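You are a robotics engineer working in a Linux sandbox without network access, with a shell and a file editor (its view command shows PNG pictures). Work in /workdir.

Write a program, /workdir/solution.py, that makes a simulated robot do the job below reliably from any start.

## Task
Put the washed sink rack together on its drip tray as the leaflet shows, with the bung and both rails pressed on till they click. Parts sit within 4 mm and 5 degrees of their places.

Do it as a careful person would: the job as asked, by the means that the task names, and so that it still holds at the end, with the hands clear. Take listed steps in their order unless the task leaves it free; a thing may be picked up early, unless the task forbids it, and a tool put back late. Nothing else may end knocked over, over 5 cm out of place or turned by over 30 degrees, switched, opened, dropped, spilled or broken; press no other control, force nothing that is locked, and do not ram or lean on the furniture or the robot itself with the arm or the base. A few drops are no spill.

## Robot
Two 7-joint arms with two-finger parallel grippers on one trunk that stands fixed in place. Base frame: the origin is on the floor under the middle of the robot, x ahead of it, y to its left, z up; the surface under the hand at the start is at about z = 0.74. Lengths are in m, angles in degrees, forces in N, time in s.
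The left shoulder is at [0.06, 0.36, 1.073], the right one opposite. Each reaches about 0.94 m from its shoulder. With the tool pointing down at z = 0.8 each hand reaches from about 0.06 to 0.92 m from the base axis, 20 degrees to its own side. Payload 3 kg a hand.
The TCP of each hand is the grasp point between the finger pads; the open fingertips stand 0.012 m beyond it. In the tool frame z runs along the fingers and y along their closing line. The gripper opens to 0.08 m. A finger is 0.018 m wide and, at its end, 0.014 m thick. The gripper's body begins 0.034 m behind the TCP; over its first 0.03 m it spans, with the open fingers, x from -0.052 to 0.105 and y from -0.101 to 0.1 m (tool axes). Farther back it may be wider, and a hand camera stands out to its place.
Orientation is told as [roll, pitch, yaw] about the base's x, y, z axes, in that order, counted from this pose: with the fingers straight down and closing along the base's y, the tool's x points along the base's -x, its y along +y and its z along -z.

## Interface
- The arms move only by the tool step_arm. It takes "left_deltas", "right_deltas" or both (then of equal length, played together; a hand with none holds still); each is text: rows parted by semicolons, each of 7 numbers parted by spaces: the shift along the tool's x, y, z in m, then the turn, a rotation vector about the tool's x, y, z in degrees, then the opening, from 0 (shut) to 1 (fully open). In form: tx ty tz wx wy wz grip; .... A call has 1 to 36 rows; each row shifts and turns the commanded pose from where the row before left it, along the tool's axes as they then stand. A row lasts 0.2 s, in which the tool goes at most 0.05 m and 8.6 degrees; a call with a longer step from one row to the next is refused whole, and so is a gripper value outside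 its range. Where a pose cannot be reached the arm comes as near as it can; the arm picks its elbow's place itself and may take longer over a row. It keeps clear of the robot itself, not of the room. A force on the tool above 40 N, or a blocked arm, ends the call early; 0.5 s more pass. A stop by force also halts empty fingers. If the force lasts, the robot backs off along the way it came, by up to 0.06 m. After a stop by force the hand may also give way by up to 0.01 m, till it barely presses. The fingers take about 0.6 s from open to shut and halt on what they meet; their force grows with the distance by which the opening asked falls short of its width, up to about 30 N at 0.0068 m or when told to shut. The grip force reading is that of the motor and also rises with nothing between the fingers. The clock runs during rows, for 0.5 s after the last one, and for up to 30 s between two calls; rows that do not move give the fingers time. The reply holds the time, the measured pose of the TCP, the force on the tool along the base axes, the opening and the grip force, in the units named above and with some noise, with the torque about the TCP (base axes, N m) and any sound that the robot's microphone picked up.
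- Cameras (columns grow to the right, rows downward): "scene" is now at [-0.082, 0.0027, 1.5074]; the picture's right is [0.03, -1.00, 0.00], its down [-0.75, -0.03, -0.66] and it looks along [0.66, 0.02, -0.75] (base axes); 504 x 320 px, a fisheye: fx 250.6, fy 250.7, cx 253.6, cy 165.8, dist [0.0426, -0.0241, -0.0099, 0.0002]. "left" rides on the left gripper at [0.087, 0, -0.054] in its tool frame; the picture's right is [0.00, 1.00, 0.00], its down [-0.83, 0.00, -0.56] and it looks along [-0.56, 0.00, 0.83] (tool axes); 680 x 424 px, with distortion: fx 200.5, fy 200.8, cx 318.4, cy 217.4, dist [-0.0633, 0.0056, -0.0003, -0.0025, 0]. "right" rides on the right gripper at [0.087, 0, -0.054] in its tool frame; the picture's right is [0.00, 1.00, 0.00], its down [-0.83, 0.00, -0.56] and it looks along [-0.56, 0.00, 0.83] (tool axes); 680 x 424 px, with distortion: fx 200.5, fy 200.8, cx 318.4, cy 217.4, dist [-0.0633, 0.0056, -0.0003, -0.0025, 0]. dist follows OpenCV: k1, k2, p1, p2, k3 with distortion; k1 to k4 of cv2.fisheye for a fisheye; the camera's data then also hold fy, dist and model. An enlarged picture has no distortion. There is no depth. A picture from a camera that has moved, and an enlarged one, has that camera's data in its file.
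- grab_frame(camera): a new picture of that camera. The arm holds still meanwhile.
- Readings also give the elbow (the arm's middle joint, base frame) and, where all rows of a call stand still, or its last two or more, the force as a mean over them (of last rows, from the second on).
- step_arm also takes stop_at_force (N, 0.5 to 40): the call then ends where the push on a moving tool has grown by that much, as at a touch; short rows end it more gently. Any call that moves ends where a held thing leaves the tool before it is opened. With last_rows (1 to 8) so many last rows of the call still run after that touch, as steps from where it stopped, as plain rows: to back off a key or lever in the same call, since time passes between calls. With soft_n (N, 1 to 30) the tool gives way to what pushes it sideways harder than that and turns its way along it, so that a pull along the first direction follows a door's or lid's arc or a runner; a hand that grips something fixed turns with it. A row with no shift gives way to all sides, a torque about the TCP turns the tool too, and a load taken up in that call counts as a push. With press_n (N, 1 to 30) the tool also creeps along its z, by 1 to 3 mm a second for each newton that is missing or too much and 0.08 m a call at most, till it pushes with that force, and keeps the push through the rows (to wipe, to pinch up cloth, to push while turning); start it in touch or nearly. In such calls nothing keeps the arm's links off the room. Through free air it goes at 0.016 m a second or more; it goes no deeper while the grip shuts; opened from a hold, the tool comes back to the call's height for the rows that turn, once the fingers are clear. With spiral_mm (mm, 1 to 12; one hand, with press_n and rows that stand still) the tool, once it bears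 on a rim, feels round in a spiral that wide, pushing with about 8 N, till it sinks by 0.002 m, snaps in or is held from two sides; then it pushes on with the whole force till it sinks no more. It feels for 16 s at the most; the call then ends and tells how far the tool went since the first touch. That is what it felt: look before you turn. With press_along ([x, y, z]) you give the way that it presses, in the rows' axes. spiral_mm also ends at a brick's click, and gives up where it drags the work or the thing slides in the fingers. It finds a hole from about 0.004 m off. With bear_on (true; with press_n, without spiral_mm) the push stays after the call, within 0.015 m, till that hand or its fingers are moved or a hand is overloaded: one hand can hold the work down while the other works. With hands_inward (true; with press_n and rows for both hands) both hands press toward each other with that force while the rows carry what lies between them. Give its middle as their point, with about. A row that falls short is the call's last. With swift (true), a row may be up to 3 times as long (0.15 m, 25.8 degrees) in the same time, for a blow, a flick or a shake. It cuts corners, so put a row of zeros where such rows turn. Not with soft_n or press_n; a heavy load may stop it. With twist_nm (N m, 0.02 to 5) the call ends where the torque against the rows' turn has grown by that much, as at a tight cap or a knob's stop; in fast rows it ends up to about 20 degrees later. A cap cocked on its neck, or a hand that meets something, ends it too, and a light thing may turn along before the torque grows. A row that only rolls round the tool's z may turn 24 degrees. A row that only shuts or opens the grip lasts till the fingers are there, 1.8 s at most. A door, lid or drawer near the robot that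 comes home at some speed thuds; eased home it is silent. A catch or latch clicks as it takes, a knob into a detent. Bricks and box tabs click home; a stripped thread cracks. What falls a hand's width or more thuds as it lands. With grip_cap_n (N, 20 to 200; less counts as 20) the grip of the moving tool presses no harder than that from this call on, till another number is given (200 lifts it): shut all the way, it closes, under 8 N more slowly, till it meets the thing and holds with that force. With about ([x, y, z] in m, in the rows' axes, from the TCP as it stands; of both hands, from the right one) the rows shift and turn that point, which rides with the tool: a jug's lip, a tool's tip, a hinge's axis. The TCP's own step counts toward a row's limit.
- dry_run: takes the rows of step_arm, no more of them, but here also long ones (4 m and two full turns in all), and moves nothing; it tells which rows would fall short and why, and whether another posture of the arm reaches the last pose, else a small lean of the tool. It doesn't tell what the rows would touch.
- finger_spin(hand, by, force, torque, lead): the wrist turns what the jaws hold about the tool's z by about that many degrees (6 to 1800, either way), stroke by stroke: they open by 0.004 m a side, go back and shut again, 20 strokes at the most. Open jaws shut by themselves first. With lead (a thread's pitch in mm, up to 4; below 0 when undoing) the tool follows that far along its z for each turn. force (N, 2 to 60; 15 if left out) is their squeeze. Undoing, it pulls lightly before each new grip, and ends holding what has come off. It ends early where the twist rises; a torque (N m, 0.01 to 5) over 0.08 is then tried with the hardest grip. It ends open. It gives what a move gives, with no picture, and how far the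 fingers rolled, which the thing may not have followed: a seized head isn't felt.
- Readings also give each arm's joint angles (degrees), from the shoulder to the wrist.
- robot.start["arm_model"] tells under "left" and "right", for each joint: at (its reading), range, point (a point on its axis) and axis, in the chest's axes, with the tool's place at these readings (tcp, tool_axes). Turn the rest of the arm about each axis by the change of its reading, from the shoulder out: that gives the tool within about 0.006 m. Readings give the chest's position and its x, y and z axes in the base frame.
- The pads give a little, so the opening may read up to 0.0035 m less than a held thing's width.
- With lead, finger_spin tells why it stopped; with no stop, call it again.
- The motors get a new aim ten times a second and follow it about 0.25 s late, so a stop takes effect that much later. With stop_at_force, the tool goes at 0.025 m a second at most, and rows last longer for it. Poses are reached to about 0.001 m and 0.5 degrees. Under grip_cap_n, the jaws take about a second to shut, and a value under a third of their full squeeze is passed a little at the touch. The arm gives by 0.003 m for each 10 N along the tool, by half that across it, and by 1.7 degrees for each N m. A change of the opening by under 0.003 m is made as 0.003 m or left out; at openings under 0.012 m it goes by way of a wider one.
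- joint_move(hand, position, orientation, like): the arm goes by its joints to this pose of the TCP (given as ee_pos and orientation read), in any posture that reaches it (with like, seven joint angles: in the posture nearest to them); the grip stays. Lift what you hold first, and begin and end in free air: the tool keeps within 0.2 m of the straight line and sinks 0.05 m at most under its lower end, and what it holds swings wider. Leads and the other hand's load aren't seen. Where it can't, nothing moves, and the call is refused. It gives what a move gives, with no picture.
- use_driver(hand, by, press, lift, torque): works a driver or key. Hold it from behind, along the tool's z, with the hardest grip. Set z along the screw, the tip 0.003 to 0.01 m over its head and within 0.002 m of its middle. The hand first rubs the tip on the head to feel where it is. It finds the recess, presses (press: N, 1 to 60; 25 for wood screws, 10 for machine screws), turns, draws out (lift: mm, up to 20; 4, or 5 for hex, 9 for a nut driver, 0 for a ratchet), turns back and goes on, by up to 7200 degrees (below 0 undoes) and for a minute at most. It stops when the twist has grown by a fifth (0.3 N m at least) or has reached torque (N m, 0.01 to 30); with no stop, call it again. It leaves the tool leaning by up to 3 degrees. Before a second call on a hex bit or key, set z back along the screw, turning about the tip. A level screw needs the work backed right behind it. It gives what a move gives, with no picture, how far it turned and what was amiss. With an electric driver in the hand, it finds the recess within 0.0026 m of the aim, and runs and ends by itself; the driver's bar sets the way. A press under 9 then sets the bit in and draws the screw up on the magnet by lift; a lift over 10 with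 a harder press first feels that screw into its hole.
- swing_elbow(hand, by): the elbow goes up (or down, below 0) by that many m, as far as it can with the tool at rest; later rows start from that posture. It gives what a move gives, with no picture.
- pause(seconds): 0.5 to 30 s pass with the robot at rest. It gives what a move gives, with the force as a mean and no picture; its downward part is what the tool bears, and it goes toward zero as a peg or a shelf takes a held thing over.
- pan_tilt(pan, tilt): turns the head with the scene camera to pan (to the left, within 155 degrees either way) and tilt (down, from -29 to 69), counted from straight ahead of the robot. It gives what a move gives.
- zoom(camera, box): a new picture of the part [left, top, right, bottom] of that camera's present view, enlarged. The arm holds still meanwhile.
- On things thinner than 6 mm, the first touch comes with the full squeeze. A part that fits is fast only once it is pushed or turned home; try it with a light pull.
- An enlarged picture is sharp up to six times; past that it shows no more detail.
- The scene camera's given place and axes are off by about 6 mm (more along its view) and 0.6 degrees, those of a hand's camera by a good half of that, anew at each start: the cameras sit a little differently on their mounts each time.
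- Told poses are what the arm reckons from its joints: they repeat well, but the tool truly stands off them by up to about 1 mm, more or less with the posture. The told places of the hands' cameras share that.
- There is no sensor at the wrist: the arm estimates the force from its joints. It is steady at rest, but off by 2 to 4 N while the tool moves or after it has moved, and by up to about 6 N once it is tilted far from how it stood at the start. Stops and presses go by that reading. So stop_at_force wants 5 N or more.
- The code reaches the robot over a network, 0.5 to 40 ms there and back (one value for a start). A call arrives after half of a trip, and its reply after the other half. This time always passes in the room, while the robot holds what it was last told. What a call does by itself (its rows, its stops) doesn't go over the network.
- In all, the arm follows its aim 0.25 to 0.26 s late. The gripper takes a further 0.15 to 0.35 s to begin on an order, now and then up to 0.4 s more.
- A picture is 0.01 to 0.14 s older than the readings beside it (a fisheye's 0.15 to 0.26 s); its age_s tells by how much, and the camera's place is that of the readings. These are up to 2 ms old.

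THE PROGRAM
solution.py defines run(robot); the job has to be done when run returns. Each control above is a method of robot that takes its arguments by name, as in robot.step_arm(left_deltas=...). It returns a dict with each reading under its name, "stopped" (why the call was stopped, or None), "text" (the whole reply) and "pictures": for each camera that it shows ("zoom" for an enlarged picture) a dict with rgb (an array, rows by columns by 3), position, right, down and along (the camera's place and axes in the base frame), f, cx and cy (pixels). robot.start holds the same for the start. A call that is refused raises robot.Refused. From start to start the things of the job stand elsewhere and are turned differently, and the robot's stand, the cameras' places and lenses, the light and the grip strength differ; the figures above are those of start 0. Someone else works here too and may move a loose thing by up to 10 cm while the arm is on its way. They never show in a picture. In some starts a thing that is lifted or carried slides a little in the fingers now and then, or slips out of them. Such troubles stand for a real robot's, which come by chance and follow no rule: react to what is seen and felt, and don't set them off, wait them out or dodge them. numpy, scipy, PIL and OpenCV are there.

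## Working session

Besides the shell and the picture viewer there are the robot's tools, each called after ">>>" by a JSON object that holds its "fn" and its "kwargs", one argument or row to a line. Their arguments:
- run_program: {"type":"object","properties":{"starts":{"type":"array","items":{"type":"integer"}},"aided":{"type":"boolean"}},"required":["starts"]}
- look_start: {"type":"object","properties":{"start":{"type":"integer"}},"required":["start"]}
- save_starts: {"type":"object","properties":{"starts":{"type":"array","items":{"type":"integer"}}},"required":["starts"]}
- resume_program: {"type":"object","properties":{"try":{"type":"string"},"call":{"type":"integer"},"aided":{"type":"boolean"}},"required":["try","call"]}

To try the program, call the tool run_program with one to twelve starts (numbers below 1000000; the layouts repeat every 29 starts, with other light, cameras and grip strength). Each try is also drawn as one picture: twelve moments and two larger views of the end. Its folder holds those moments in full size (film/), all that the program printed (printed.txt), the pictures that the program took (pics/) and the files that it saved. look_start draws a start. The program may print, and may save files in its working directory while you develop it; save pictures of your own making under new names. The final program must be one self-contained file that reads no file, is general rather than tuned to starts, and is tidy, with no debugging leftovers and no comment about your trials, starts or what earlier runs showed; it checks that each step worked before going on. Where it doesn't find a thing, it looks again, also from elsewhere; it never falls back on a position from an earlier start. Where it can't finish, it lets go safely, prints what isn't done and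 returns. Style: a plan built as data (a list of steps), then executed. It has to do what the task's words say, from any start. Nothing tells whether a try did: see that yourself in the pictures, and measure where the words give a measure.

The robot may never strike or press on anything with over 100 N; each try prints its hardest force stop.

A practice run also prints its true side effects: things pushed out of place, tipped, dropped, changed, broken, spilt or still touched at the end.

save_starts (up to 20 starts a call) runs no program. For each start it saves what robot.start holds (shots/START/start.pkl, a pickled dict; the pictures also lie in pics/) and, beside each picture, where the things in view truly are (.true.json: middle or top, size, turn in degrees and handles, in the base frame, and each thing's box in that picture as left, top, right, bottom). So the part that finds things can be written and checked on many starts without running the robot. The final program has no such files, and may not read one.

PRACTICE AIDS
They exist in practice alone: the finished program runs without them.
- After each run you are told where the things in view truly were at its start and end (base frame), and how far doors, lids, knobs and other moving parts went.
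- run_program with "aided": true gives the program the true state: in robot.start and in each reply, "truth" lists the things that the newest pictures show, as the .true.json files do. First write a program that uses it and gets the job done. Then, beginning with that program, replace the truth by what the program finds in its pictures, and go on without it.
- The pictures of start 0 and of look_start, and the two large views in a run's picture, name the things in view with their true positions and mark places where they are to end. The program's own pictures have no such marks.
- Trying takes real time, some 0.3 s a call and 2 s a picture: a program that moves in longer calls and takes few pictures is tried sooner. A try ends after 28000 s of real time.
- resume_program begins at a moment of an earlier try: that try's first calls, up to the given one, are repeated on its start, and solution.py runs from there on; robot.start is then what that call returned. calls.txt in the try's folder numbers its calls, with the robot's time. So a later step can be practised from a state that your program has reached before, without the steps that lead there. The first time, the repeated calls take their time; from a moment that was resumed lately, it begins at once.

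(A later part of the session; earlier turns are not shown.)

```bash
cd /workdir && cat src/c_seeing.py
```

```text
# --------------------------------------------------------------------------- seeing

class Picture:
    """An undistorted picture of a hand's camera."""

    def __init__(self, shot, arm):
        self.rgb = cv2.GaussianBlur(shot["rgb"].astype(np.float32), (0, 0), 0.9)
        self.told_focus, self.centre = shot["f"], np.array([shot["cx"], shot["cy"]])
        self.size = np.array(self.rgb.shape[1::-1])
        self.arm, self.hand = arm, np.r_[HAND_BODY[:1], finger_boxes(arm.opening)]
        self.tool = camera_pose(shot) @ inv(arm.told_mount)
        self.tool[:3, 3] = arm.pose[:3, 3]
        self.maps = {}

    @property
    def camera(self):
        return self.tool @ self.arm.mount

    @property
    def focus(self):
        return self.told_focus * self.arm.zoom

    def pixels(self, points):
        local = moved(inv(self.camera), points)
        return self.centre + self.focus * local[..., :2] / np.maximum(local[..., 2:], 1.0)

    def inside(self, pixels, margin=0):
        return ((pixels >= margin) & (pixels <= self.size - 1 - margin)).all(-1)

    def lookup(self, image, points, outside, *channel):
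        pixels = self.pixels(points)
        column, row = np.moveaxis(np.clip(pixels + 0.5, 0, self.size - 1).astype(int), -1, 0)
        return np.where(self.inside(pixels), image[(row, column, *channel)], outside)

    def behind_hand(self, points):
        return behind_boxes(points, self.camera[:3, 3], self.hand, self.tool, 2.5)

    def mask(self, boxes, pose):
        """The pixels that these boxes cover."""
        mask = np.zeros(self.rgb.shape[:2], np.uint8)
        for box in boxes:
            corners = moved(pose, list(itertools.product(*zip(box[:3] - 2, box[3:] + 2))))
            outline = np.clip(self.pixels(corners), -3e4, 3e4).astype(np.int32)
            cv2.fillConvexPoly(mask, cv2.convexHull(outline), 1)
        return mask > 0

    def tint(self, colour):
        """How well each pixel fits a colour, judged against the table's; undecided on the hand."""
        if colour not in self.maps:
            logs = np.log((self.rgb + 6) / (self.arm.table_colour + 6))
            red, blue, light = logs[..., 0] - logs[..., 1], logs[..., 2] - logs[..., 1], logs[..., 1]
            cold = blue - red
            margins = {"blue": [(cold - 0.5) / 0.06],
                       "red": [(red - 0.35) / 0.06],
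                       "wood": [(-cold - 0.1) / 0.04, (0.3 - red) / 0.05, (light + 0.1) / 0.1],
                       "white": [(cold - 0.15) / 0.04, (0.55 - cold) / 0.05, (light - 0.15) / 0.1],
                       "steel": [(cold - 0.15) / 0.05, (0.55 - cold) / 0.05]}[colour]
            fits = 0.5 + 0.5 * np.tanh(np.min(margins, axis=0))
            self.maps[colour] = np.where(self.mask(self.hand, self.tool), 0.45, fits).astype(np.float32)
        return self.maps[colour]

    def unexplained(self, colour, known):
        """The tint, undecided where a known thing accounts for it or may hide it."""
        tint = self.tint(colour).copy()
        for thing in known:
            covered = self.mask(thing.shape.boxes, thing.pose)
            tint[covered] = 0.45 if thing.shape.colour == colour else np.maximum(tint[covered], 0.45)
        return tint

    def edge_map(self, blur):
        """Nearness to an edge, for eight directions of it."""
        if blur not in self.maps:
            slope_x, slope_y = (cv2.Sobel(self.rgb, -1, *order) / 8 for order in ((1, 0), (0, 1)))
            whole, layers = np.sqrt((slope_x ** 2 + slope_y ** 2).sum(2)), []
            disc = cv2.getStructuringElement(cv2.MORPH_ELLIPSE, (2 * blur - 1,) * 2)
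            for angle in np.arange(8) * np.pi / 8:
                slope = norm(slope_y * np.cos(angle) - slope_x * np.sin(angle), axis=2)
                strength = (slope / (whole + 1e-3)) ** 6 * slope ** 2 / (slope ** 2 + (4 * np.median(whole)) ** 2)
                layers.append(cv2.GaussianBlur(cv2.dilate(strength, disc), (0, 0), blur / 2))
            self.maps[blur] = np.dstack(layers)
        return self.maps[blur]


def model_edges(thing, picture, others):
    """The thing's edge points that the picture should show, and the way across each."""
    shape, eye, turn = thing.shape, picture.camera[:3, 3], thing.pose[:3, :3]
    points, along = moved(thing.pose, shape.points), shape.tangents @ turn.T
    across = np.cross(along, points - eye)
    apart = np.maximum(norm(across, axis=1), 2 * np.abs(shape.radii) + 1e-6)
    across = unit(across)
    points = points + across * (shape.radii / np.sqrt(1 - (shape.radii / apart) ** 2))[:, None]
    sight = unit(eye - points)
    facing = ((shape.faces @ turn.T) * sight[:, None]).sum(2).max(1) > 0.1
    seen = (facing | (shape.radii != 0)) & picture.inside(picture.pixels(points), 5)
    seen &= np.abs((along * sight).sum(1)) < 0.96
    seen[seen] = ~picture.behind_hand(points[seen])
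    for other in [thing] + [other for other in others if other is not thing]:
        if seen.any():
            grow = -0.3 if other is thing else 0.7
            bounds = np.r_[other.shape.low, other.shape.high][None]
            near = seen.copy()
            near[seen] = behind_boxes(points[seen], eye, bounds, other.pose, 1)
            seen[near] = ~behind_boxes(points[near], eye, other.shape.boxes, other.pose, grow)
    return points[seen], along[seen], across[seen]


def edge_offers(picture, points, along, across, reach):
    """For each point the strongest edges within `reach` across it: offsets, weights, mm per pixel."""
    pixels = picture.pixels(points)
    tangent = unit(picture.pixels(points + 0.1 * along) - pixels)
    normal = tangent[:, ::-1] * (1, -1)
    scale = ((picture.pixels(points + 0.1 * across) - pixels) * normal).sum(1) / 0.1
    normal, scale = normal * np.sign(scale)[:, None], np.abs(scale)
    span = np.minimum(reach * scale + 2, 90)
    steps = int(np.clip(2 * span.max(), 8, 70))
    ticks = np.arange(-steps, steps + 1) * (span / steps)[:, None]
    profile = 0
    for aside in (-2, -1, 0, 1, 2):
        at = pixels[:, None] + ticks[..., None] * normal[:, None] + aside * tangent[:, None]
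        profile = profile + cv2.remap(picture.rgb, at.astype(np.float32), None, cv2.INTER_CUBIC,
                                      borderMode=cv2.BORDER_REPLICATE) / 5
    tick = (span / steps)[:, None]
    slope = norm(profile[:, 2:] - profile[:, :-2], axis=2) / (2 * tick)
    before, peak, after = slope[:, :-2], slope[:, 1:-1], slope[:, 2:]
    where = ticks[:, 2:-2] + tick * (before - after) / (2 * np.minimum(before - 2 * peak + after, -1e-6))
    floor = np.clip(3 * np.quantile(slope, 0.25), 1.2, 3.0)
    weight = np.where((peak > before) & (peak >= after), peak ** 2 / (peak ** 2 + (1.3 * floor) ** 2), 0)
    weight *= (peak > floor) * (0.7 + 0.3 * peak / peak.max(1, keepdims=True).clip(1e-6))
    best = np.argsort(-weight, axis=1)[:, :8]
    return np.take_along_axis(where, best, 1) / scale[:, None], np.take_along_axis(weight, best, 1), 1 / scale


@dataclass
class Fit:
    """A move, and the share and the number of the model's edge points that the pictures bear out."""
    move: np.ndarray
    support: float = 0.0
    count: int = 0


def best_shift(slopes, offsets, weights, spread, reach):
    """Searches all over `spread` for the move that puts the most points on edges."""
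    random = np.random.default_rng(0)
    some = random.permutation(len(slopes))[:400]
    slopes, offsets, weights = slopes[some], offsets[some], weights[some]
    grid, rows = np.linspace(-reach, reach, 121), np.arange(len(some))
    travel = np.sqrt((slopes ** 2).mean(0)) + 1e-9
    moves = random.uniform(-2.2, 2.2, (4000, 6)) * spread
    moves[0] = 0
    for blur in np.geomspace(max(reach / 7, 0.5), 0.3, 5):
        table = (weights[..., None] * np.exp(-0.5 * ((grid - offsets[..., None]) / blur) ** 2)).max(1)
        table[:, [0, -1]] = 0
        cells = np.clip((moves @ slopes.T + reach) * 60 / reach + 0.5, 0, 120).astype(int)
        scores = table[rows, cells].mean(1) - 0.004 * ((moves / spread) ** 2).sum(1)
        best = moves[np.argsort(-scores)[:60]]
        noise = random.normal(size=(1440, 6)) * np.minimum(0.5 * blur / travel, 0.5 * spread)
        moves = np.r_[best, np.repeat(best, 24, axis=0) + noise]
    return best[0]


def fit(group, pictures, spread, others=(), about=None):
    """The move that lays the edges of a group of things on those in the pictures.

    `spread` tells how far off the group may be: three shifts and three turns in the frame `about`.
    """
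    about = upright_at(group[0].pose) if about is None else about
    spread = np.maximum(spread, 1e-3)
    radius = max(norm(thing.corners - about[:3, 3], axis=1).max() for thing in group)
    wide = np.clip(2.5 * np.hypot(spread[:3].max(), np.radians(spread[3:].max()) * radius), 2, 16)
    move, rest = np.zeros(6), [other for other in others if other not in group]
    for stage, reach in enumerate((wide, 2.0, 1.2)):
        trial = [Thing(thing.kind, about @ twist(move) @ inv(about) @ thing.pose) for thing in group]
        parts = []
        for picture, thing in itertools.product(pictures, trial):
            points, along, across = model_edges(thing, picture, trial + rest)
            if len(points):
                way = across @ about[:3, :3]
                slopes = np.c_[way, np.radians(np.cross(moved(inv(about), points) - move[:3], way))]
                parts.append((slopes, *edge_offers(picture, points, along, across, reach)))
        if sum(len(part[0]) for part in parts) < 12:
            return Fit(np.eye(4))
        slopes, offsets, weights, pixel = map(np.concatenate, zip(*parts))
        if stage == 0:
            move = best_shift(slopes, offsets, weights, spread, reach)
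            continue
        step = np.zeros(6)
        for blur in (0.6, 0.5, 0.4, 0.3) if stage == 1 else (0.35, 0.3, 0.25, 0.25):
            blur = np.hypot(blur, 0.45 * pixel)
            near = weights * np.exp(-0.5 * ((offsets - (slopes @ step)[:, None]) / blur[:, None]) ** 2)
            total = near.sum(1) + 1e-9
            trusted = slopes.T * total / (total + 0.25) / (1.0 + (2 * pixel) ** 2)
            pull = trusted @ ((near * offsets).sum(1) / total)
            step = np.linalg.solve(trusted @ slopes + np.diag(spread ** -2.0), pull - move / spread ** 2)
        move = move + step
    return Fit(about @ twist(move) @ inv(about), np.minimum(total, 1).mean(), len(total))


def near_or_far_fit(group, pictures, spread, others, about=None, margin=0.04, wider=3):
    """The fit within `spread`, unless one in a wider range is better by `margin`."""
    near, far = (fit(group, pictures, spread * times, others, about) for times in (1, np.array(wider)))
    return far if far.support > near.support + margin and far.count > 0.7 * near.count else near


def colour_share(thing, pictures, others=()):
    """How much of the thing's place shows its colour, where nothing else is in the way."""
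    shares = []
    for picture in pictures:
        points = moved(thing.pose, thing.shape.probes)
        seen = picture.inside(picture.pixels(points)) & ~picture.behind_hand(points)
        for other in others:
            if other is not thing:
                seen &= ~behind_boxes(points, picture.camera[:3, 3], other.shape.boxes, other.pose, 0)
        shares.extend(picture.lookup(picture.tint(thing.shape.colour), points[seen], 0))
    return np.mean(shares) if len(shares) else 0.0


def poses_by_colour(shape, pictures, area, stance, turns, known):
    """The poses in `area` (x range, y range) where the pictures show the shape's colour, with their scores."""
    size = norm(shape.high - shape.low)
    axes = [np.arange(low, high, 4.0 if size < 400 else 6.0) for low, high in area]
    places = np.stack(np.meshgrid(*axes, [0.0]), -1).reshape(-1, 3)
    core = moved(stance, shape.probes[norm(shape.probes - shape.middle, axis=1).argmin()])
    views = [(picture, picture.unexplained(shape.colour, known)) for picture in pictures]
    hits = np.array([picture.lookup(cv2.dilate(tint, np.ones((5, 5))), places + core[2] * Z, 0.45)
                     for picture, tint in views])
    places, hits = places[hits.max(0) > 0.6], hits.mean(0)[hits.max(0) > 0.6]

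    def tint_at(spots):
        return np.mean([picture.lookup(tint, places[:, None] + spots, 0.45).mean(1) for picture, tint in views], axis=0)

    # A small thing has other colours round it.
    circle = [spin(Z, turn)[:3, 0] * 0.7 * size + TABLE * Z for turn in range(0, 360, 45)]
    around = tint_at(circle) / 2 * (size < 300)
    order = np.argsort(around - hits)[:2500]
    places, around = places[order], around[order]
    poses = np.array([spin(Z, turn) @ shift(-core[0], -core[1]) @ stance for turn in turns])
    colour = np.array([tint_at(moved(pose, shape.probes)) for pose in poses]) - around
    turn_of, place_of = np.unravel_index(np.argsort(-colour.ravel())[:3000], colour.shape)
    poses = poses[turn_of]
    poses[:, :3, 3] += places[place_of]
    return poses, colour[turn_of, place_of]


def edge_scores(shape, poses, pictures):
    """For each pose, how near the shape's edges come to those in the pictures."""
    some = spread_out(shape.points, 90)
    rotate = poses[:, :3, :3].transpose(0, 2, 1)
    points, along = shape.points[some] @ rotate + poses[:, None, :3, 3], shape.tangents[some] @ rotate
    total, seen = 0, 1e-6
    for picture in pictures:
        sight = picture.camera[:3, 3] - points
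        facing = np.max([((shape.faces[some, i] @ rotate) * sight).sum(2) for i in (0, 1)], axis=0) >= 0
        outline = points - unit(np.cross(along, sight)) * shape.radii[some, None]
        way = picture.pixels(outline + along) - picture.pixels(outline)
        direction = np.round(np.arctan2(way[..., 1], way[..., 0]) * 8 / np.pi).astype(int) % 8
        blur = int(np.clip(2.2 * picture.focus / np.median(norm(sight, axis=2)), 2, 8))
        total = total + (facing * picture.lookup(picture.edge_map(blur), outline, 0.3, direction)).sum(1)
        seen = seen + facing.sum(1)
    return total / seen


def likely_poses(kind, pictures, area, stance, turns, count, known=()):
    """A few distinct poses that fit the kind's colour and edges best."""
    shape, chosen = SHAPES[kind], []
    poses, colour = poses_by_colour(shape, pictures, area, stance, turns, known)
    if len(poses):
        for pose in poses[np.argsort(-colour - edge_scores(shape, poses, pictures))]:
            if all(norm(moved(pose - other, shape.probes[:4]), axis=1).max() > 12 for other in chosen):
                chosen.append(pose)
                if len(chosen) == count:
                    break
    return chosen


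def table_colour(pictures):
    grid = np.stack(np.meshgrid(np.arange(520, 900, 6), np.arange(-550, 700, 6), [TABLE]), -1).reshape(-1, 3)
    samples = []
    for picture in pictures:
        pixels = picture.pixels(grid)
        column, row = pixels[picture.inside(pixels)].astype(int).T
        samples.extend(picture.rgb[row, column])
    samples = np.array(samples)
    warmth = np.log((samples[:, 0] + 6) / (samples[:, 2] + 6))
    return np.median(samples[warmth > np.quantile(warmth, 0.6)], axis=0)


def calibrate(arm, tray, pictures):
    """Corrects the camera's mount and focus and the tray's pose from several views; tells whether it could."""
    sightings = []
    for picture in pictures:
        found = fit([tray], [picture], np.array([3, 3, 3, 0.5, 0.5, 0.7]))
        if found.count > 150 and found.support > 0.35:
            pose = found.move @ tray.pose
            points, along, across = model_edges(Thing("tray", pose), picture, ())
            offsets, weights, pixel = edge_offers(picture, points, along, across, 1.2)
            weights *= np.exp(-0.5 * (offsets / 0.5) ** 2)
            offset = offsets[np.arange(len(points)), weights.argmax(1)]
            sightings.append((picture.tool, moved(inv(pose), points), across @ pose[:3, :3],
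                              moved(inv(picture.camera), points + offset[:, None] * across),
                              weights.max(1) / np.hypot(0.5, pixel)))
    if len(sightings) < 2:
        return False

    def tray_pose(values):
        return tray.pose @ twist([*values[7:9], 0, 0, 0, values[9]])

    def misses(values):
        result = [values[:7] / (3, 3, 3, 0.5, 0.5, 0.5, 0.005)]
        for tool, points, across, seen, weight in sightings:
            camera = inv(tray_pose(values)) @ tool @ arm.mount @ twist(values[:6])
            rays = moved(camera, seen * (1, 1, 1 + values[6]))
            result.append(((rays - points) * across).sum(1) * weight)
        return np.concatenate(result)

    values = least_squares(misses, np.zeros(10), loss="soft_l1", x_scale="jac").x
    arm.mount, arm.zoom = arm.mount @ twist(values[:6]), arm.zoom * (1 + values[6])
    tray.pose = tray_pose(values)
    return True
```

```bash
cd /workdir && cat src/d_arms.py src/e_planning.py
```

```text
# ----------------------------------------------------------------------------- arms

class Trouble(Exception):
    """Something went wrong that another try may mend."""


def tool_pose(place, yaw, lean=NONE):
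    """Fingers down and turned by `yaw`, then leant by a rotation vector."""
    return twist([*place, *lean]) @ spin(Z, yaw) @ DOWN


def camera_pose(shot):
    pose = np.eye(4)
    pose[:3] = np.array([shot["right"], shot["down"], shot["along"], np.multiply(shot["position"], 1000)]).T
    return twist(untwist(pose))


class Arm:
    """One arm, with its gripper and camera."""

    def __init__(self, robot, side):
        self.robot, self.side, self.sign = robot, side, 1 if side == "left" else -1
        self.shoulder = np.array([60, 360 * self.sign, 1073])
        self.read(robot.start)
        self.aim, self.grip = self.pose, 80.0
        self.lens = robot.start["pictures"][side]
        self.mount = self.told_mount = inv(self.pose) @ camera_pose(self.lens)
        self.zoom, self.table_colour, self.clicks = 1.0, None, 0

    def read(self, reply):
        reading = {key.partition("_")[2]: value for key, value in reply.items() if key.startswith(self.side)}
        self.pose = shift(*np.multiply(reading["ee_pos"], 1000))
        self.pose[:3, :3] = Rotation.from_euler("xyz", reading["orientation"], degrees=True).as_matrix()
        self.pose = self.pose @ DOWN
        self.opening = reading["opening"] * 1000
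        self.force = np.array(reading.get("mean force", reading["force"]))

    def posture(self, pose):
        """The pose's place, yaw and lean; the yaw is counted as the wrist can reach it."""
        lean = unit(np.cross(-Z, pose[:3, 2])) * np.degrees(np.arccos(np.clip(-pose[2, 2], -1, 1)))
        yaw = heading(twist([0, 0, 0, *-lean]) @ pose @ DOWN)
        middle = self.easy_yaw(pose)
        return np.r_[pose[:3, 3], middle + (yaw - middle + 180) % 360 - 180, lean]

    def easy_yaw(self, pose):
        way = pose[:3, 3] - self.shoulder
        return np.degrees(np.arctan2(way[1], way[0])) - 45 * self.sign

    def reach_to_spare(self, pose):
        """How much farther the arm could stretch, or the wrist turn."""
        way = pose[:3, 3] - 207 * pose[:3, 2] - self.shoulder
        along = way @ pose[:3, 2]
        stretch = np.hypot(along, norm(way - along * pose[:3, 2]) - 88)
        return min(717 - stretch, 150 - abs(self.posture(pose)[3] - self.easy_yaw(pose)))

    def line(self, start, end, pace=30.0):
        """Poses from `start` to `end`, at most `pace` apart, that begin and end gently."""
        a, b = self.posture(start), self.posture(end)
        count = max(norm((b - a)[:3]) / pace, norm((b - a)[3:]) / min(7.0, pace / 2), 1e-3)
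        steps = np.ones(int(np.ceil(count)))
        if len(steps) > 1:
            steps = np.r_[0.3, steps, 0.3]
        postures = a + np.outer(np.cumsum(steps) / steps.sum(), b - a)
        return [tool_pose(row[:3], row[3], row[4:]) for row in postures]

    def follow(self, poses, **options):
        """Steps through the poses; gives the last reply."""
        for first in range(0, len(poses), 36):
            chain = [self.aim, *poses[first:first + 36]]
            steps = [untwist(inv(a) @ b) for a, b in zip(chain, chain[1:])]
            rows = [" ".join(f"{value:.6f}" for value in (*step[:3] / 1000, *step[3:], self.grip / 80)) for step in steps]
            reply = self.robot.step_arm(**{self.side + "_deltas": ";".join(rows)}, **options)
            self.read(reply)
            self.aim = chain[-1]
            with open("track.txt", "a") as o: o.write(f"{_calls[0]} {self.side} {(self.aim - chain[0])[:3, 3]} {(self.pose - self.aim)[:3, 3]} {untwist(self.pose @ inv(self.aim))[3:]} {self.opening:.1f} {self.force} {options} {bool(reply['stopped'])}\n")  #dev
            self.clicks += bool(re.search(r"heard:.*(snap|click)", reply["text"]))
            if reply["stopped"]:
                self.aim = self.pose
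                row = re.search(r"stopped in row (\d+).*on the row's line", reply["text"])
                if row:
                    start, step = chain[int(row[1]) - 1], steps[int(row[1]) - 1]
                    share = untwist(inv(start) @ self.pose)[:3] @ step[:3] / max(step[:3] @ step[:3], 1e-6)
                    self.aim = start @ twist(step * min(share, 1))
                break
        return reply

    @property
    def miss(self):
        """How far the tool is from its aim; a turn counts by what it does to a part's end."""
        six = untwist(inv(self.pose) @ self.aim)
        return max(norm(six[:3]), 1.6 * norm(six[3:]))

    def go(self, *targets, pace=30.0):
        """Moves through free air, by way of all the targets."""
        poses = [self.aim]
        for target in targets:
            poses += self.line(poses[-1], target, pace)
        self.glide(poses[1:])
        self.trim(2.0)

    def glide(self, poses):
        reply = self.follow(poses + poses[-1:] * 2)
        if reply["stopped"]:
            raise Trouble(f"the {self.side} arm was stopped: {reply['stopped']}")

    def trim(self, within):
        """Makes up for what the arm falls short of its aim, unless something is in the way."""
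        for _ in range(2):
            if self.miss > within and norm(self.force) < 8:
                target, self.aim = self.aim, self.pose
                self.glide(self.line(self.aim, target))
        if self.miss > 2.5:
            raise Trouble(f"the {self.side} arm does not get where it should")

    def feel(self, target, force, pace):
        """Moves toward the target until something pushes back with this force; tells whether it did."""
        return bool(self.follow(self.line(self.aim, target, pace), stop_at_force=force)["stopped"])

    def feel_round(self):
        """Presses down lightly and feels round in a spiral until the load sinks."""
        self.follow([self.aim] * 2, press_n=10, spiral_mm=5, press_along=[float(value) for value in -self.aim[2, :3]])
        self.aim = self.pose

        self.grip = float(np.clip(opening, 0, 80))
        self.follow([self.aim] * 3)

    def look(self, points=None):
        """An enlarged picture that shows these points, or else a wide one."""
        box = [95, 20, 545, 300]
        if points is not None:
            local = moved(inv(self.pose @ self.mount), points)
            flat = np.clip(local[:, :2] / np.maximum(local[:, 2:], 5), -1.3, 1.3)
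            square = (flat ** 2).sum(1, keepdims=True)
            flat *= 1 + self.lens["dist"][0] * square + self.lens["dist"][1] * square ** 2
            pixels = np.clip(flat * self.lens["f"] + (self.lens["cx"], self.lens["cy"]), 0, (680, 424))
            half = np.clip(((np.ptp(pixels, axis=0) + 20) / (680, 424)).max(), 1 / 6, 0.75) * np.array([340, 212])
            middle = np.clip((pixels.min(0) + pixels.max(0)) / 2, half, (680, 424) - half)
            box = [int(value) for value in (*middle - half, *middle + half)]
        shot = self.robot.zoom(camera=self.side, box=box)["pictures"]["zoom"]
        return Picture(shot, self)

    def view(self, target, distance, yaw, lean=0.0):
        """The tool's pose, leaning forward by `lean`, that has `target` amid a wide picture."""
        pose = spin(Z, yaw) @ spin(Y, -lean) @ DOWN
        middle = self.mount[:3, 3] + distance * unit(Z - 0.33 * X)
        return shift(*np.subtract(target, moved(pose, middle))) @ pose

    def over(self, spot, yaw):
        """The tool's pose, within reach, for a wide picture of the table round `spot`."""
        pose = self.view((*spot[:2], TABLE), 270, yaw)
        inward = shift(*10 * unit((self.shoulder - spot) * (1, 1, 0)))
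        for _ in range(25):
            if self.reach_to_spare(pose) < 10:
                pose = inward @ pose
        return pose

# ------------------------------------------------------------------------- planning

@dataclass
class Grip:
    """The tool's pose on a part: as it comes, and as it stands once the pads have lined the part up."""
    coming: np.ndarray
    holding: np.ndarray
    width: float
    play: float
    cost: float


def grips_round(spot, width, play, cost, yaws=(0, 180), pitches=(0,), rolls=(0,), depths=(0,), round_bar=False):
    """Grips with `spot` between the pads, `depth` nearer to the fingertips than the TCP."""
    for yaw, pitch, roll, depth in itertools.product(yaws, pitches, rolls, depths):
        upright = shift(*spot) @ spin(Z, yaw) @ spin(Y, pitch)
        coming, holding = (upright @ spin(X, angle) @ DOWN @ shift(z=-depth) for angle in (roll, roll * round_bar))
        effort = abs(pitch) / 15 + abs(roll) / (30 if round_bar else 4) + (depth - depths[0]) / 8
        yield Grip(coming, holding, width, play, cost + effort)


def grips_on(kind):
    pitches = (0, 8, -8, 16, -16, 24, -24, 32, -32)
    if kind == "bung":
        yield from grips_round((0, 0, 18), 26, 4, 0, range(0, 360, 10), pitches[:5], (0, 6, -6), (4.5, 7))
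    if kind == "end":
        for x in np.arange(-65, 66, 13):
            yield from grips_round((x, 0, 42), 24, 3, (x / 30) ** 2, pitches=pitches, rolls=(0, 4, -4),
                                   depths=(-6, 0, 3, 6))
    if kind == "rod":
        for x, yaw in itertools.product((30, 40), (0, 180)):
            yield from grips_round((x if yaw else -x, 0, 0), 10, 3.5, (x - 30) / 10, (yaw,), pitches[:3],
                                   range(-32, 33, 4), (0, 4, 6, 8), round_bar=True)
    if kind == "rail":
        for x, play in itertools.product(np.arange(-40, 41, 10), (4, 2.5)):
            yield from grips_round((x, 0, 7), 24, play, (x / 25) ** 2 + 4 - play, pitches=pitches[:5],
                                   rolls=(0, 4, -4, 8, -8), depths=(7, 9, 11))
    if kind == "hoop":
        for x in (0, 10, -10, 20, -20):
            yield from grips_round((x, 0, 65), 6, 5, (x / 15) ** 2, pitches=pitches, rolls=(0, 10, -10, 20, -20),
                                   depths=(-4, 3), round_bar=True)
    if kind == "holder":
        for x in (0, 10, -10, 20, -20):
            yield from grips_round((x, 0, 83), 50, 5, (x / 15) ** 2, pitches=pitches, depths=(-6, 0, 4, 8))
        for x in (33.5, -33.5):
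            yield from grips_round((x, 0, 83), 3, 6, 0.5, (90, 270), pitches, depths=(-3, 0, 4))
    if kind == "divider":
        for x in (0, 10, -10, 20, -20):
            yield from grips_round((x, 0, 100), 3, 6, (x / 15) ** 2, pitches=pitches, depths=(0, 3))


GRIPS = {kind: sorted(grips_on(kind), key=lambda grip: grip.cost) for kind in SHAPES}


def room_round(boxes, pose, things):
    """The least gap between each box at `pose` and the table or any of the things."""
    middles, halves = (boxes[:, :3] + boxes[:, 3:]) / 2, (boxes[:, 3:] - boxes[:, :3]) / 2
    gaps = moved(pose, middles)[:, 2] - halves @ np.abs(pose[2, :3]) - TABLE
    low, high, back = boxes[:, :3].min(0) - 20, boxes[:, 3:].max(0) + 20, inv(pose)
    for thing in things:
        corners = moved(back @ thing.pose, thing.shape.corners)
        if (corners.min(0) < high).all() and (corners.max(0) > low).all():
            points = moved(back @ thing.pose, thing.shape.cloud)
            points = points[((points > low) & (points < high)).all(1)]
            if len(points):
                gaps = np.minimum(gaps, box_gaps(points, boxes).min(0))
    return np.minimum(gaps, 20)


def hand_room(tool, opening, things, part):
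    """The room that the hand has to spare; only its fingers may come near `part`."""
    body = room_round(HAND_BODY, tool, [*things, part]) - (2, 3, 10, 4, 4, 4)
    return min(body.min(), room_round(finger_boxes(opening), tool, things).min())


def stance_cost(arm, tool, opening, things, part, limit):
    """What speaks against the hand standing there: too far a reach, too little room. Infinite from `limit` on."""
    cost = 0
    for rise in (0, 30):
        reach = arm.reach_to_spare(shift(z=rise) @ tool)
        cost = max(cost, 2 * np.exp(-reach / 8) if reach > 0 else np.inf)
        if cost >= limit:
            return np.inf
    for_reach = cost
    for back in (0, 20):
        room = hand_room(tool @ shift(z=-back), opening, things, part)
        cost = max(cost, for_reach + 8 * np.exp(-room / 1.5) if room > -1 else np.inf)
        if cost >= limit:
            return np.inf
    return cost


def best_grip(arm, part, seats, things, limit):
    """The cheapest way under `limit` to take the part and set it on one of the seats: cost, grip, seat."""
    best, things, tried = (limit, None, None), [thing for thing in things if thing is not part], {}

    def best_seat(grip):
        """Grips that hold the part alike are judged once."""
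        key = grip.holding.tobytes()
        if key not in tried:
            tried[key] = best[0] - grip.cost, None
            for seat in sorted(seats, key=lambda seat: (seat @ grip.holding)[2, 2]):
                tool = seat @ grip.holding
                cost = np.degrees(np.arccos(np.clip(-tool[2, 2], -1, 1))) / 40
                if cost < tried[key][0]:
                    cost += stance_cost(arm, tool, grip.width + 3, things, Thing(part.kind, seat), tried[key][0] - cost)
                    tried[key] = min(tried[key], (cost, seat), key=lambda entry: entry[0])
        return tried[key]

    for grip in GRIPS[part.kind]:
        allowed = best[0] - grip.cost - tried.get(grip.holding.tobytes(), (0,))[0]
        if allowed > 0.02:
            cost = stance_cost(arm, part.pose @ grip.coming, grip.width + 2 * grip.play, things, part, allowed)
            if cost < allowed:
                setting, seat = best_seat(grip)
                if seat is not None and grip.cost + cost + setting < best[0]:
                    best = grip.cost + cost + setting, grip, seat
    return best
```

```bash
cd /workdir && cat src/f_scene.py
```

```text
# ---------------------------------------------------------------------------- scene

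WORKTOP = ((490, 990), (-560, 720))
BEHIND_WORKTOP = ((880, 1150), (-300, 500))
FLAT, FREE = np.array([1, 1, 0, 0, 0, 1]), np.array([1, 1, 1, 0.5, 0.5, 0.5])
TALLEST = TABLE + 125

# A part may slide down this far in the fingers.
SAG = 15

# The heights over the table at which a dropped part may come to lie.
LEVELS = (2, 16, 50)

# Target, distance, yaw and lean of each arm's looks over the table.
SURVEY = {
    "right": [((730, 70, TABLE), 290, 25, 10), ((760, 20, TABLE), 270, 85, 12), ((760, -290, TABLE), 300, 75, 0),
              ((740, -240, TABLE), 330, 0, 0), ((760, -220, TABLE), 300, -60, 0), ((700, 50, TABLE), 300, -35, 6)],
    "left": [((760, 130, TABLE), 290, -25, 8), ((700, 140, TABLE), 300, 45, 6), ((760, 450, TABLE), 330, 0, 0),
             ((770, 230, TABLE), 280, -85, 5)]}

# What is to be found on the table, the most striking things first.
STOCK = ("leaflet", "holder", "end", "end", "divider", "bung", "block", "rail", "rail", "rest")

# How each kind rests on the table, and the turns about the vertical at which to look for it.
STANCES = {"rod": shift(z=ROD_RADIUS), "hoop": shift(z=3) @ spin(X, 90), "leaflet": spin(Y, 25)}
TURNS = {"tray": range(0, 360, 2), "leaflet": range(-32, 33, 4), "holder": range(0, 180, 8),
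         "end": range(0, 360, 4), "divider": range(0, 180, 8), "rail": range(0, 180, 4), "bung": [0],
         "block": range(0, 180, 6), "rest": range(0, 180, 3), "rod": range(0, 180, 2), "hoop": range(0, 360, 6)}

# The parts that a support carries at first, and where.
CARRIED = {"block": ("hoop", [shift(0, way * BLOCK_PITCH / 2, 4) for way in (1, -1)]),
           "rest": ("rod", [shift(i * REST_PITCH, 0, 19) @ spin(Z, 90) for i in range(-3, 4)])}


def search(kind, pictures, known, area=WORKTOP):
    """A thing of this kind that is not yet known, or None."""
    spread, count, rounds, least = 3 * FLAT, 4, 4, 0.38
    if kind == "tray":
        spread, count, rounds, least = np.array([4, 4, 3, 0.4, 0.4, 2]), 10, 1, 0.62
    if kind == "leaflet":
        spread, area = np.array([4, 6, 0, 0, 2, 2]), BEHIND_WORKTOP
    stance, ruled_out = shift(z=TABLE) @ STANCES.get(kind, np.eye(4)), list(known)
    for _ in range(rounds):
        offers = []
        for pose in likely_poses(kind, pictures, area, stance, TURNS[kind], count, ruled_out):
            found = fit([Thing(kind, pose)], pictures, spread, known)
            thing = Thing(kind, found.move @ pose)
            offers.append((found.support + colour_share(thing, pictures, known) / 2, found, thing))
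        if not offers:
            break
        score, found, thing = max(offers, key=lambda offer: offer[0])
        note("search", kind, thing.pose[:3, 3], round(heading(thing.pose)), round(score, 2), round(found.support, 2), found.count)  #dev
        if found.support > least and score > 0.75 and found.count > 60:
            return thing
        ruled_out.append(thing)
    return None


def search_near(lost, pictures, known, dropped):
    """Where a thing has got to, or None. One that was dropped may lie on others, and askew."""
    kind, area = lost.kind, [(value - 160, value + 160) for value in lost.middle[:2]]
    guesses, offers = [lost.pose], []
    for level in LEVELS if dropped else (0,):
        stance = shift(z=TABLE + level) @ STANCES.get(kind, np.eye(4))
        guesses += likely_poses(kind, pictures, area, stance, TURNS[kind], 3, known)
    for pose in guesses:
        thing = Thing(kind, pose)
        for spread in (np.array([3, 3, 4, 2, 2, 2]), FREE) if dropped else (3 * FLAT,):
            found = fit([thing], pictures, spread, known, shift(*thing.middle))
            thing.pose = found.move @ thing.pose
        share = colour_share(thing, pictures, known)
        note("  offer", kind, untwist(thing.pose), found.support, share, found.count)  #dev
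        if found.support > 0.42 and share > 0.5 and found.count > 60 and thing.cloud[:, 2].min() > TABLE - 3:
            offers.append((found.support + share / 2, thing))
    return max(offers, key=lambda offer: offer[0])[1] if offers else None


def without_rods(group):
    """The outlines of shiny rods are too faint to locate a group by."""
    return [thing for thing in group if thing.kind != "rod"]


@dataclass
class Load:
    """A part in a hand: how it was gripped, its pose in the tool's frame, and where it came from."""
    arm: Arm
    part: Thing
    grip: Grip
    hold: np.ndarray
    origin: np.ndarray

    @property
    def pose(self):
        return self.arm.pose @ self.hold

    def tool_for(self, pose):
        return pose @ inv(self.hold)

    def height_over(self, pose):
        return (self.pose - pose)[2, 3]


class Workplace:
    """The arms, what they know of the table, and how they get about over it."""

    def __init__(self, robot):
        self.arms = {side: Arm(robot, side) for side in ("right", "left")}
        self.things, self.placed = [], {}
        self.dropped, self.confirmed = [], []
        self.active = self.load = None

    def loose(self, *kinds):
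        return [thing for thing in self.things if thing.kind in kinds and thing not in self.placed.values()]

    def without(self, *left_out):
        return [thing for thing in self.things if thing not in left_out]

    def with_riders(self, thing):
        """The thing and all that moves with it."""
        if thing.kind == "tray":
            return list(self.placed.values())
        kind, slots = CARRIED.get(thing.kind, (None, []))
        return [thing] + [part for part in self.loose(kind)
                          if any(norm((thing.pose @ slot - part.pose)[:3, 3]) < 12 for slot in slots)]

    def room_at(self, tool, opening):
        """The room round the hand and its load, even if that sags."""
        if not self.load:
            return room_round(np.r_[HAND_BODY, finger_boxes(opening)], tool, self.things).min()
        others, load = self.without(self.load.part), self.load
        return min(room_round(np.r_[HAND_BODY, finger_boxes(load.grip.width)], tool, others).min(),
                   *(room_round(load.part.shape.boxes, shift(z=-sag) @ tool @ load.hold, others).min()
                     for sag in (0, SAG)))

    def travel(self, arm, target):
        """Up, across and down: an empty hand over everything, a load no higher than needed."""
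        lowest = max(arm.aim[2, 3], target[2, 3])
        if not self.load and norm((target - arm.aim)[:2, 3]) > 40:
            lowest = max(lowest, TALLEST + 15)
        for top in lowest + np.arange(0, 250, 8):
            start, end = (shift(z=top - pose[2, 3]) @ pose for pose in (arm.aim, target))
            if all(self.room_at(tool, arm.grip) > 6 for tool in [start, *arm.line(start, end, 14)]):
                break
        arm.go(start, end, target, pace=25 if self.load else 40)

    def park(self, arm):
        self.travel(arm, tool_pose((480, 470 * arm.sign, 1020), 0))

    def use(self, arm):
        """Gets the other arm out of the way."""
        if self.active is not arm:
            self.park(self.arms["left" if arm.side == "right" else "right"])
            self.active = arm

    def look_from(self, arm, pose):
        self.use(arm)
        arm.grip = 80.0
        self.travel(arm, pose)
        return arm.look()

    def look_all_over(self, arm, nearer=0):
        return [self.look_from(arm, shift(-nearer, nearer * arm.sign / 2) @ arm.view(*view))
                for view in SURVEY[arm.side]]

    def meet_tray(self, arm):
        """Looks over the table until the tray is found and has served to true the arm's camera."""
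        for nearer in (0, 40, 80):
            pictures = self.look_all_over(arm, nearer)
            arm.table_colour = table_colour(pictures)
            for picture in pictures:
                tray = search("tray", [picture], [])
                if tray:
                    tray.pose = shift(z=TABLE - tray.pose[2, 3]) @ upright_at(tray.pose)
                    if all(calibrate(arm, tray, pictures) for _ in range(2)):
                        note("calibrated", arm.side, tray.pose[:3, 3], heading(tray.pose), untwist(inv(arm.told_mount) @ arm.mount), arm.zoom)  #dev
                        return tray, pictures
        raise Trouble("the tray is not to be seen")

    def survey(self):
        pictures = {}
        for side, arm in self.arms.items():
            tray, pictures[side] = self.meet_tray(arm)
        self.things, self.placed = [tray], {"tray": tray}
        missed = [kind for kind in STOCK if not self.add(search(kind, pictures["right"] + pictures["left"], self.things))]
        for kind in missed:
            self.add(self.find(kind, self.things))

    def add(self, thing):
        """Takes note of a thing that was found, and of the parts that it carries."""
        if thing:
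            kind, slots = CARRIED.get(thing.kind, (None, []))
            self.things += [thing] + [Thing(kind, thing.pose @ slot) for slot in slots]
        return thing

    def find(self, kind, known):
        """Looks all over for a thing, from new places; gives it or None."""
        for nearer, arm in itertools.product((30, 70), self.arms.values()):
            thing = search(kind, self.look_all_over(arm, nearer), known)
            if thing:
                return thing
        return None

    def find_again(self, lost):
        """Looks for a thing that is not where it was thought to be: round that place, then all over."""
        note("LOST", lost.kind, lost.pose[:3, 3])  #dev
        group = self.with_riders(lost)
        arm, known, pictures = self.arms["left" if lost.middle[1] > 60 else "right"], self.without(*group), []
        for turns in ((45, -40), (95, 5)):
            for turn in turns:
                pictures.append(self.look_from(arm, arm.over(lost.middle, arm.easy_yaw(lost.pose) + turn * arm.sign)))
            thing = search_near(lost, pictures, known, lost in self.dropped)
            show(pictures[-1], known + [thing] * bool(thing))  #dev
            if thing:
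                break
        thing = thing or self.find(lost.kind, known)
        if not thing:
            self.things.remove(lost)
            return
        if norm(thing.middle - lost.middle) < 5:
            self.confirmed.append(lost)
        self.move(group, thing.pose @ inv(lost.pose))

    @staticmethod
    def move(group, move):
        for thing in group:
            thing.pose = move @ thing.pose

    def nothing_moved(self, picture):
        """Checks the things in a wide picture, and finds again those that are gone."""
        gone = []
        for thing in [self.placed["tray"], *self.loose(*STOCK[1:])]:
            shown = picture.inside(picture.pixels(thing.corners)).mean()
            if shown >= 0.25 and thing not in self.confirmed:
                group = self.with_riders(thing)
                found = fit(without_rods(group), [picture], np.array([2, 2, 0.4, 0, 0, 0.8]), self.things)
                note("  sees", thing.kind, shown, untwist(inv(thing.pose) @ found.move @ thing.pose)[[0, 1, 5]], found.support, found.count, colour_share(thing, [picture], self.things))  #dev
                if found.count > 50 and found.support < 0.34:
                    gone.append(thing)
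                elif found.count > 150 and found.support > 0.5 and shown == 1:
                    self.move(group, shift(z=-found.move[2, 3]) @ found.move)
        show(picture, self.things)  #dev
        for thing in gone:
            self.find_again(thing)
        return not gone

    def follow_rack(self, picture, spot):
        """The tray lies loose, so the rack may have slid a little."""
        rack = list(self.placed.values())
        self.move(rack, shift(z=TABLE - rack[0].pose[2, 3]))
        found = near_or_far_fit(without_rods(rack), [picture], np.array([1, 1, 0.4, 0, 0, 0.25]),
                                self.things, shift(*spot), margin=0.01)
        note("rack", moved(found.move, spot) - spot, heading(found.move), (found.move @ rack[0].pose)[:2, 3], found.support, found.count)  #dev
        if found.support > 0.45 and found.count > 60:
            self.move(rack, found.move)
```

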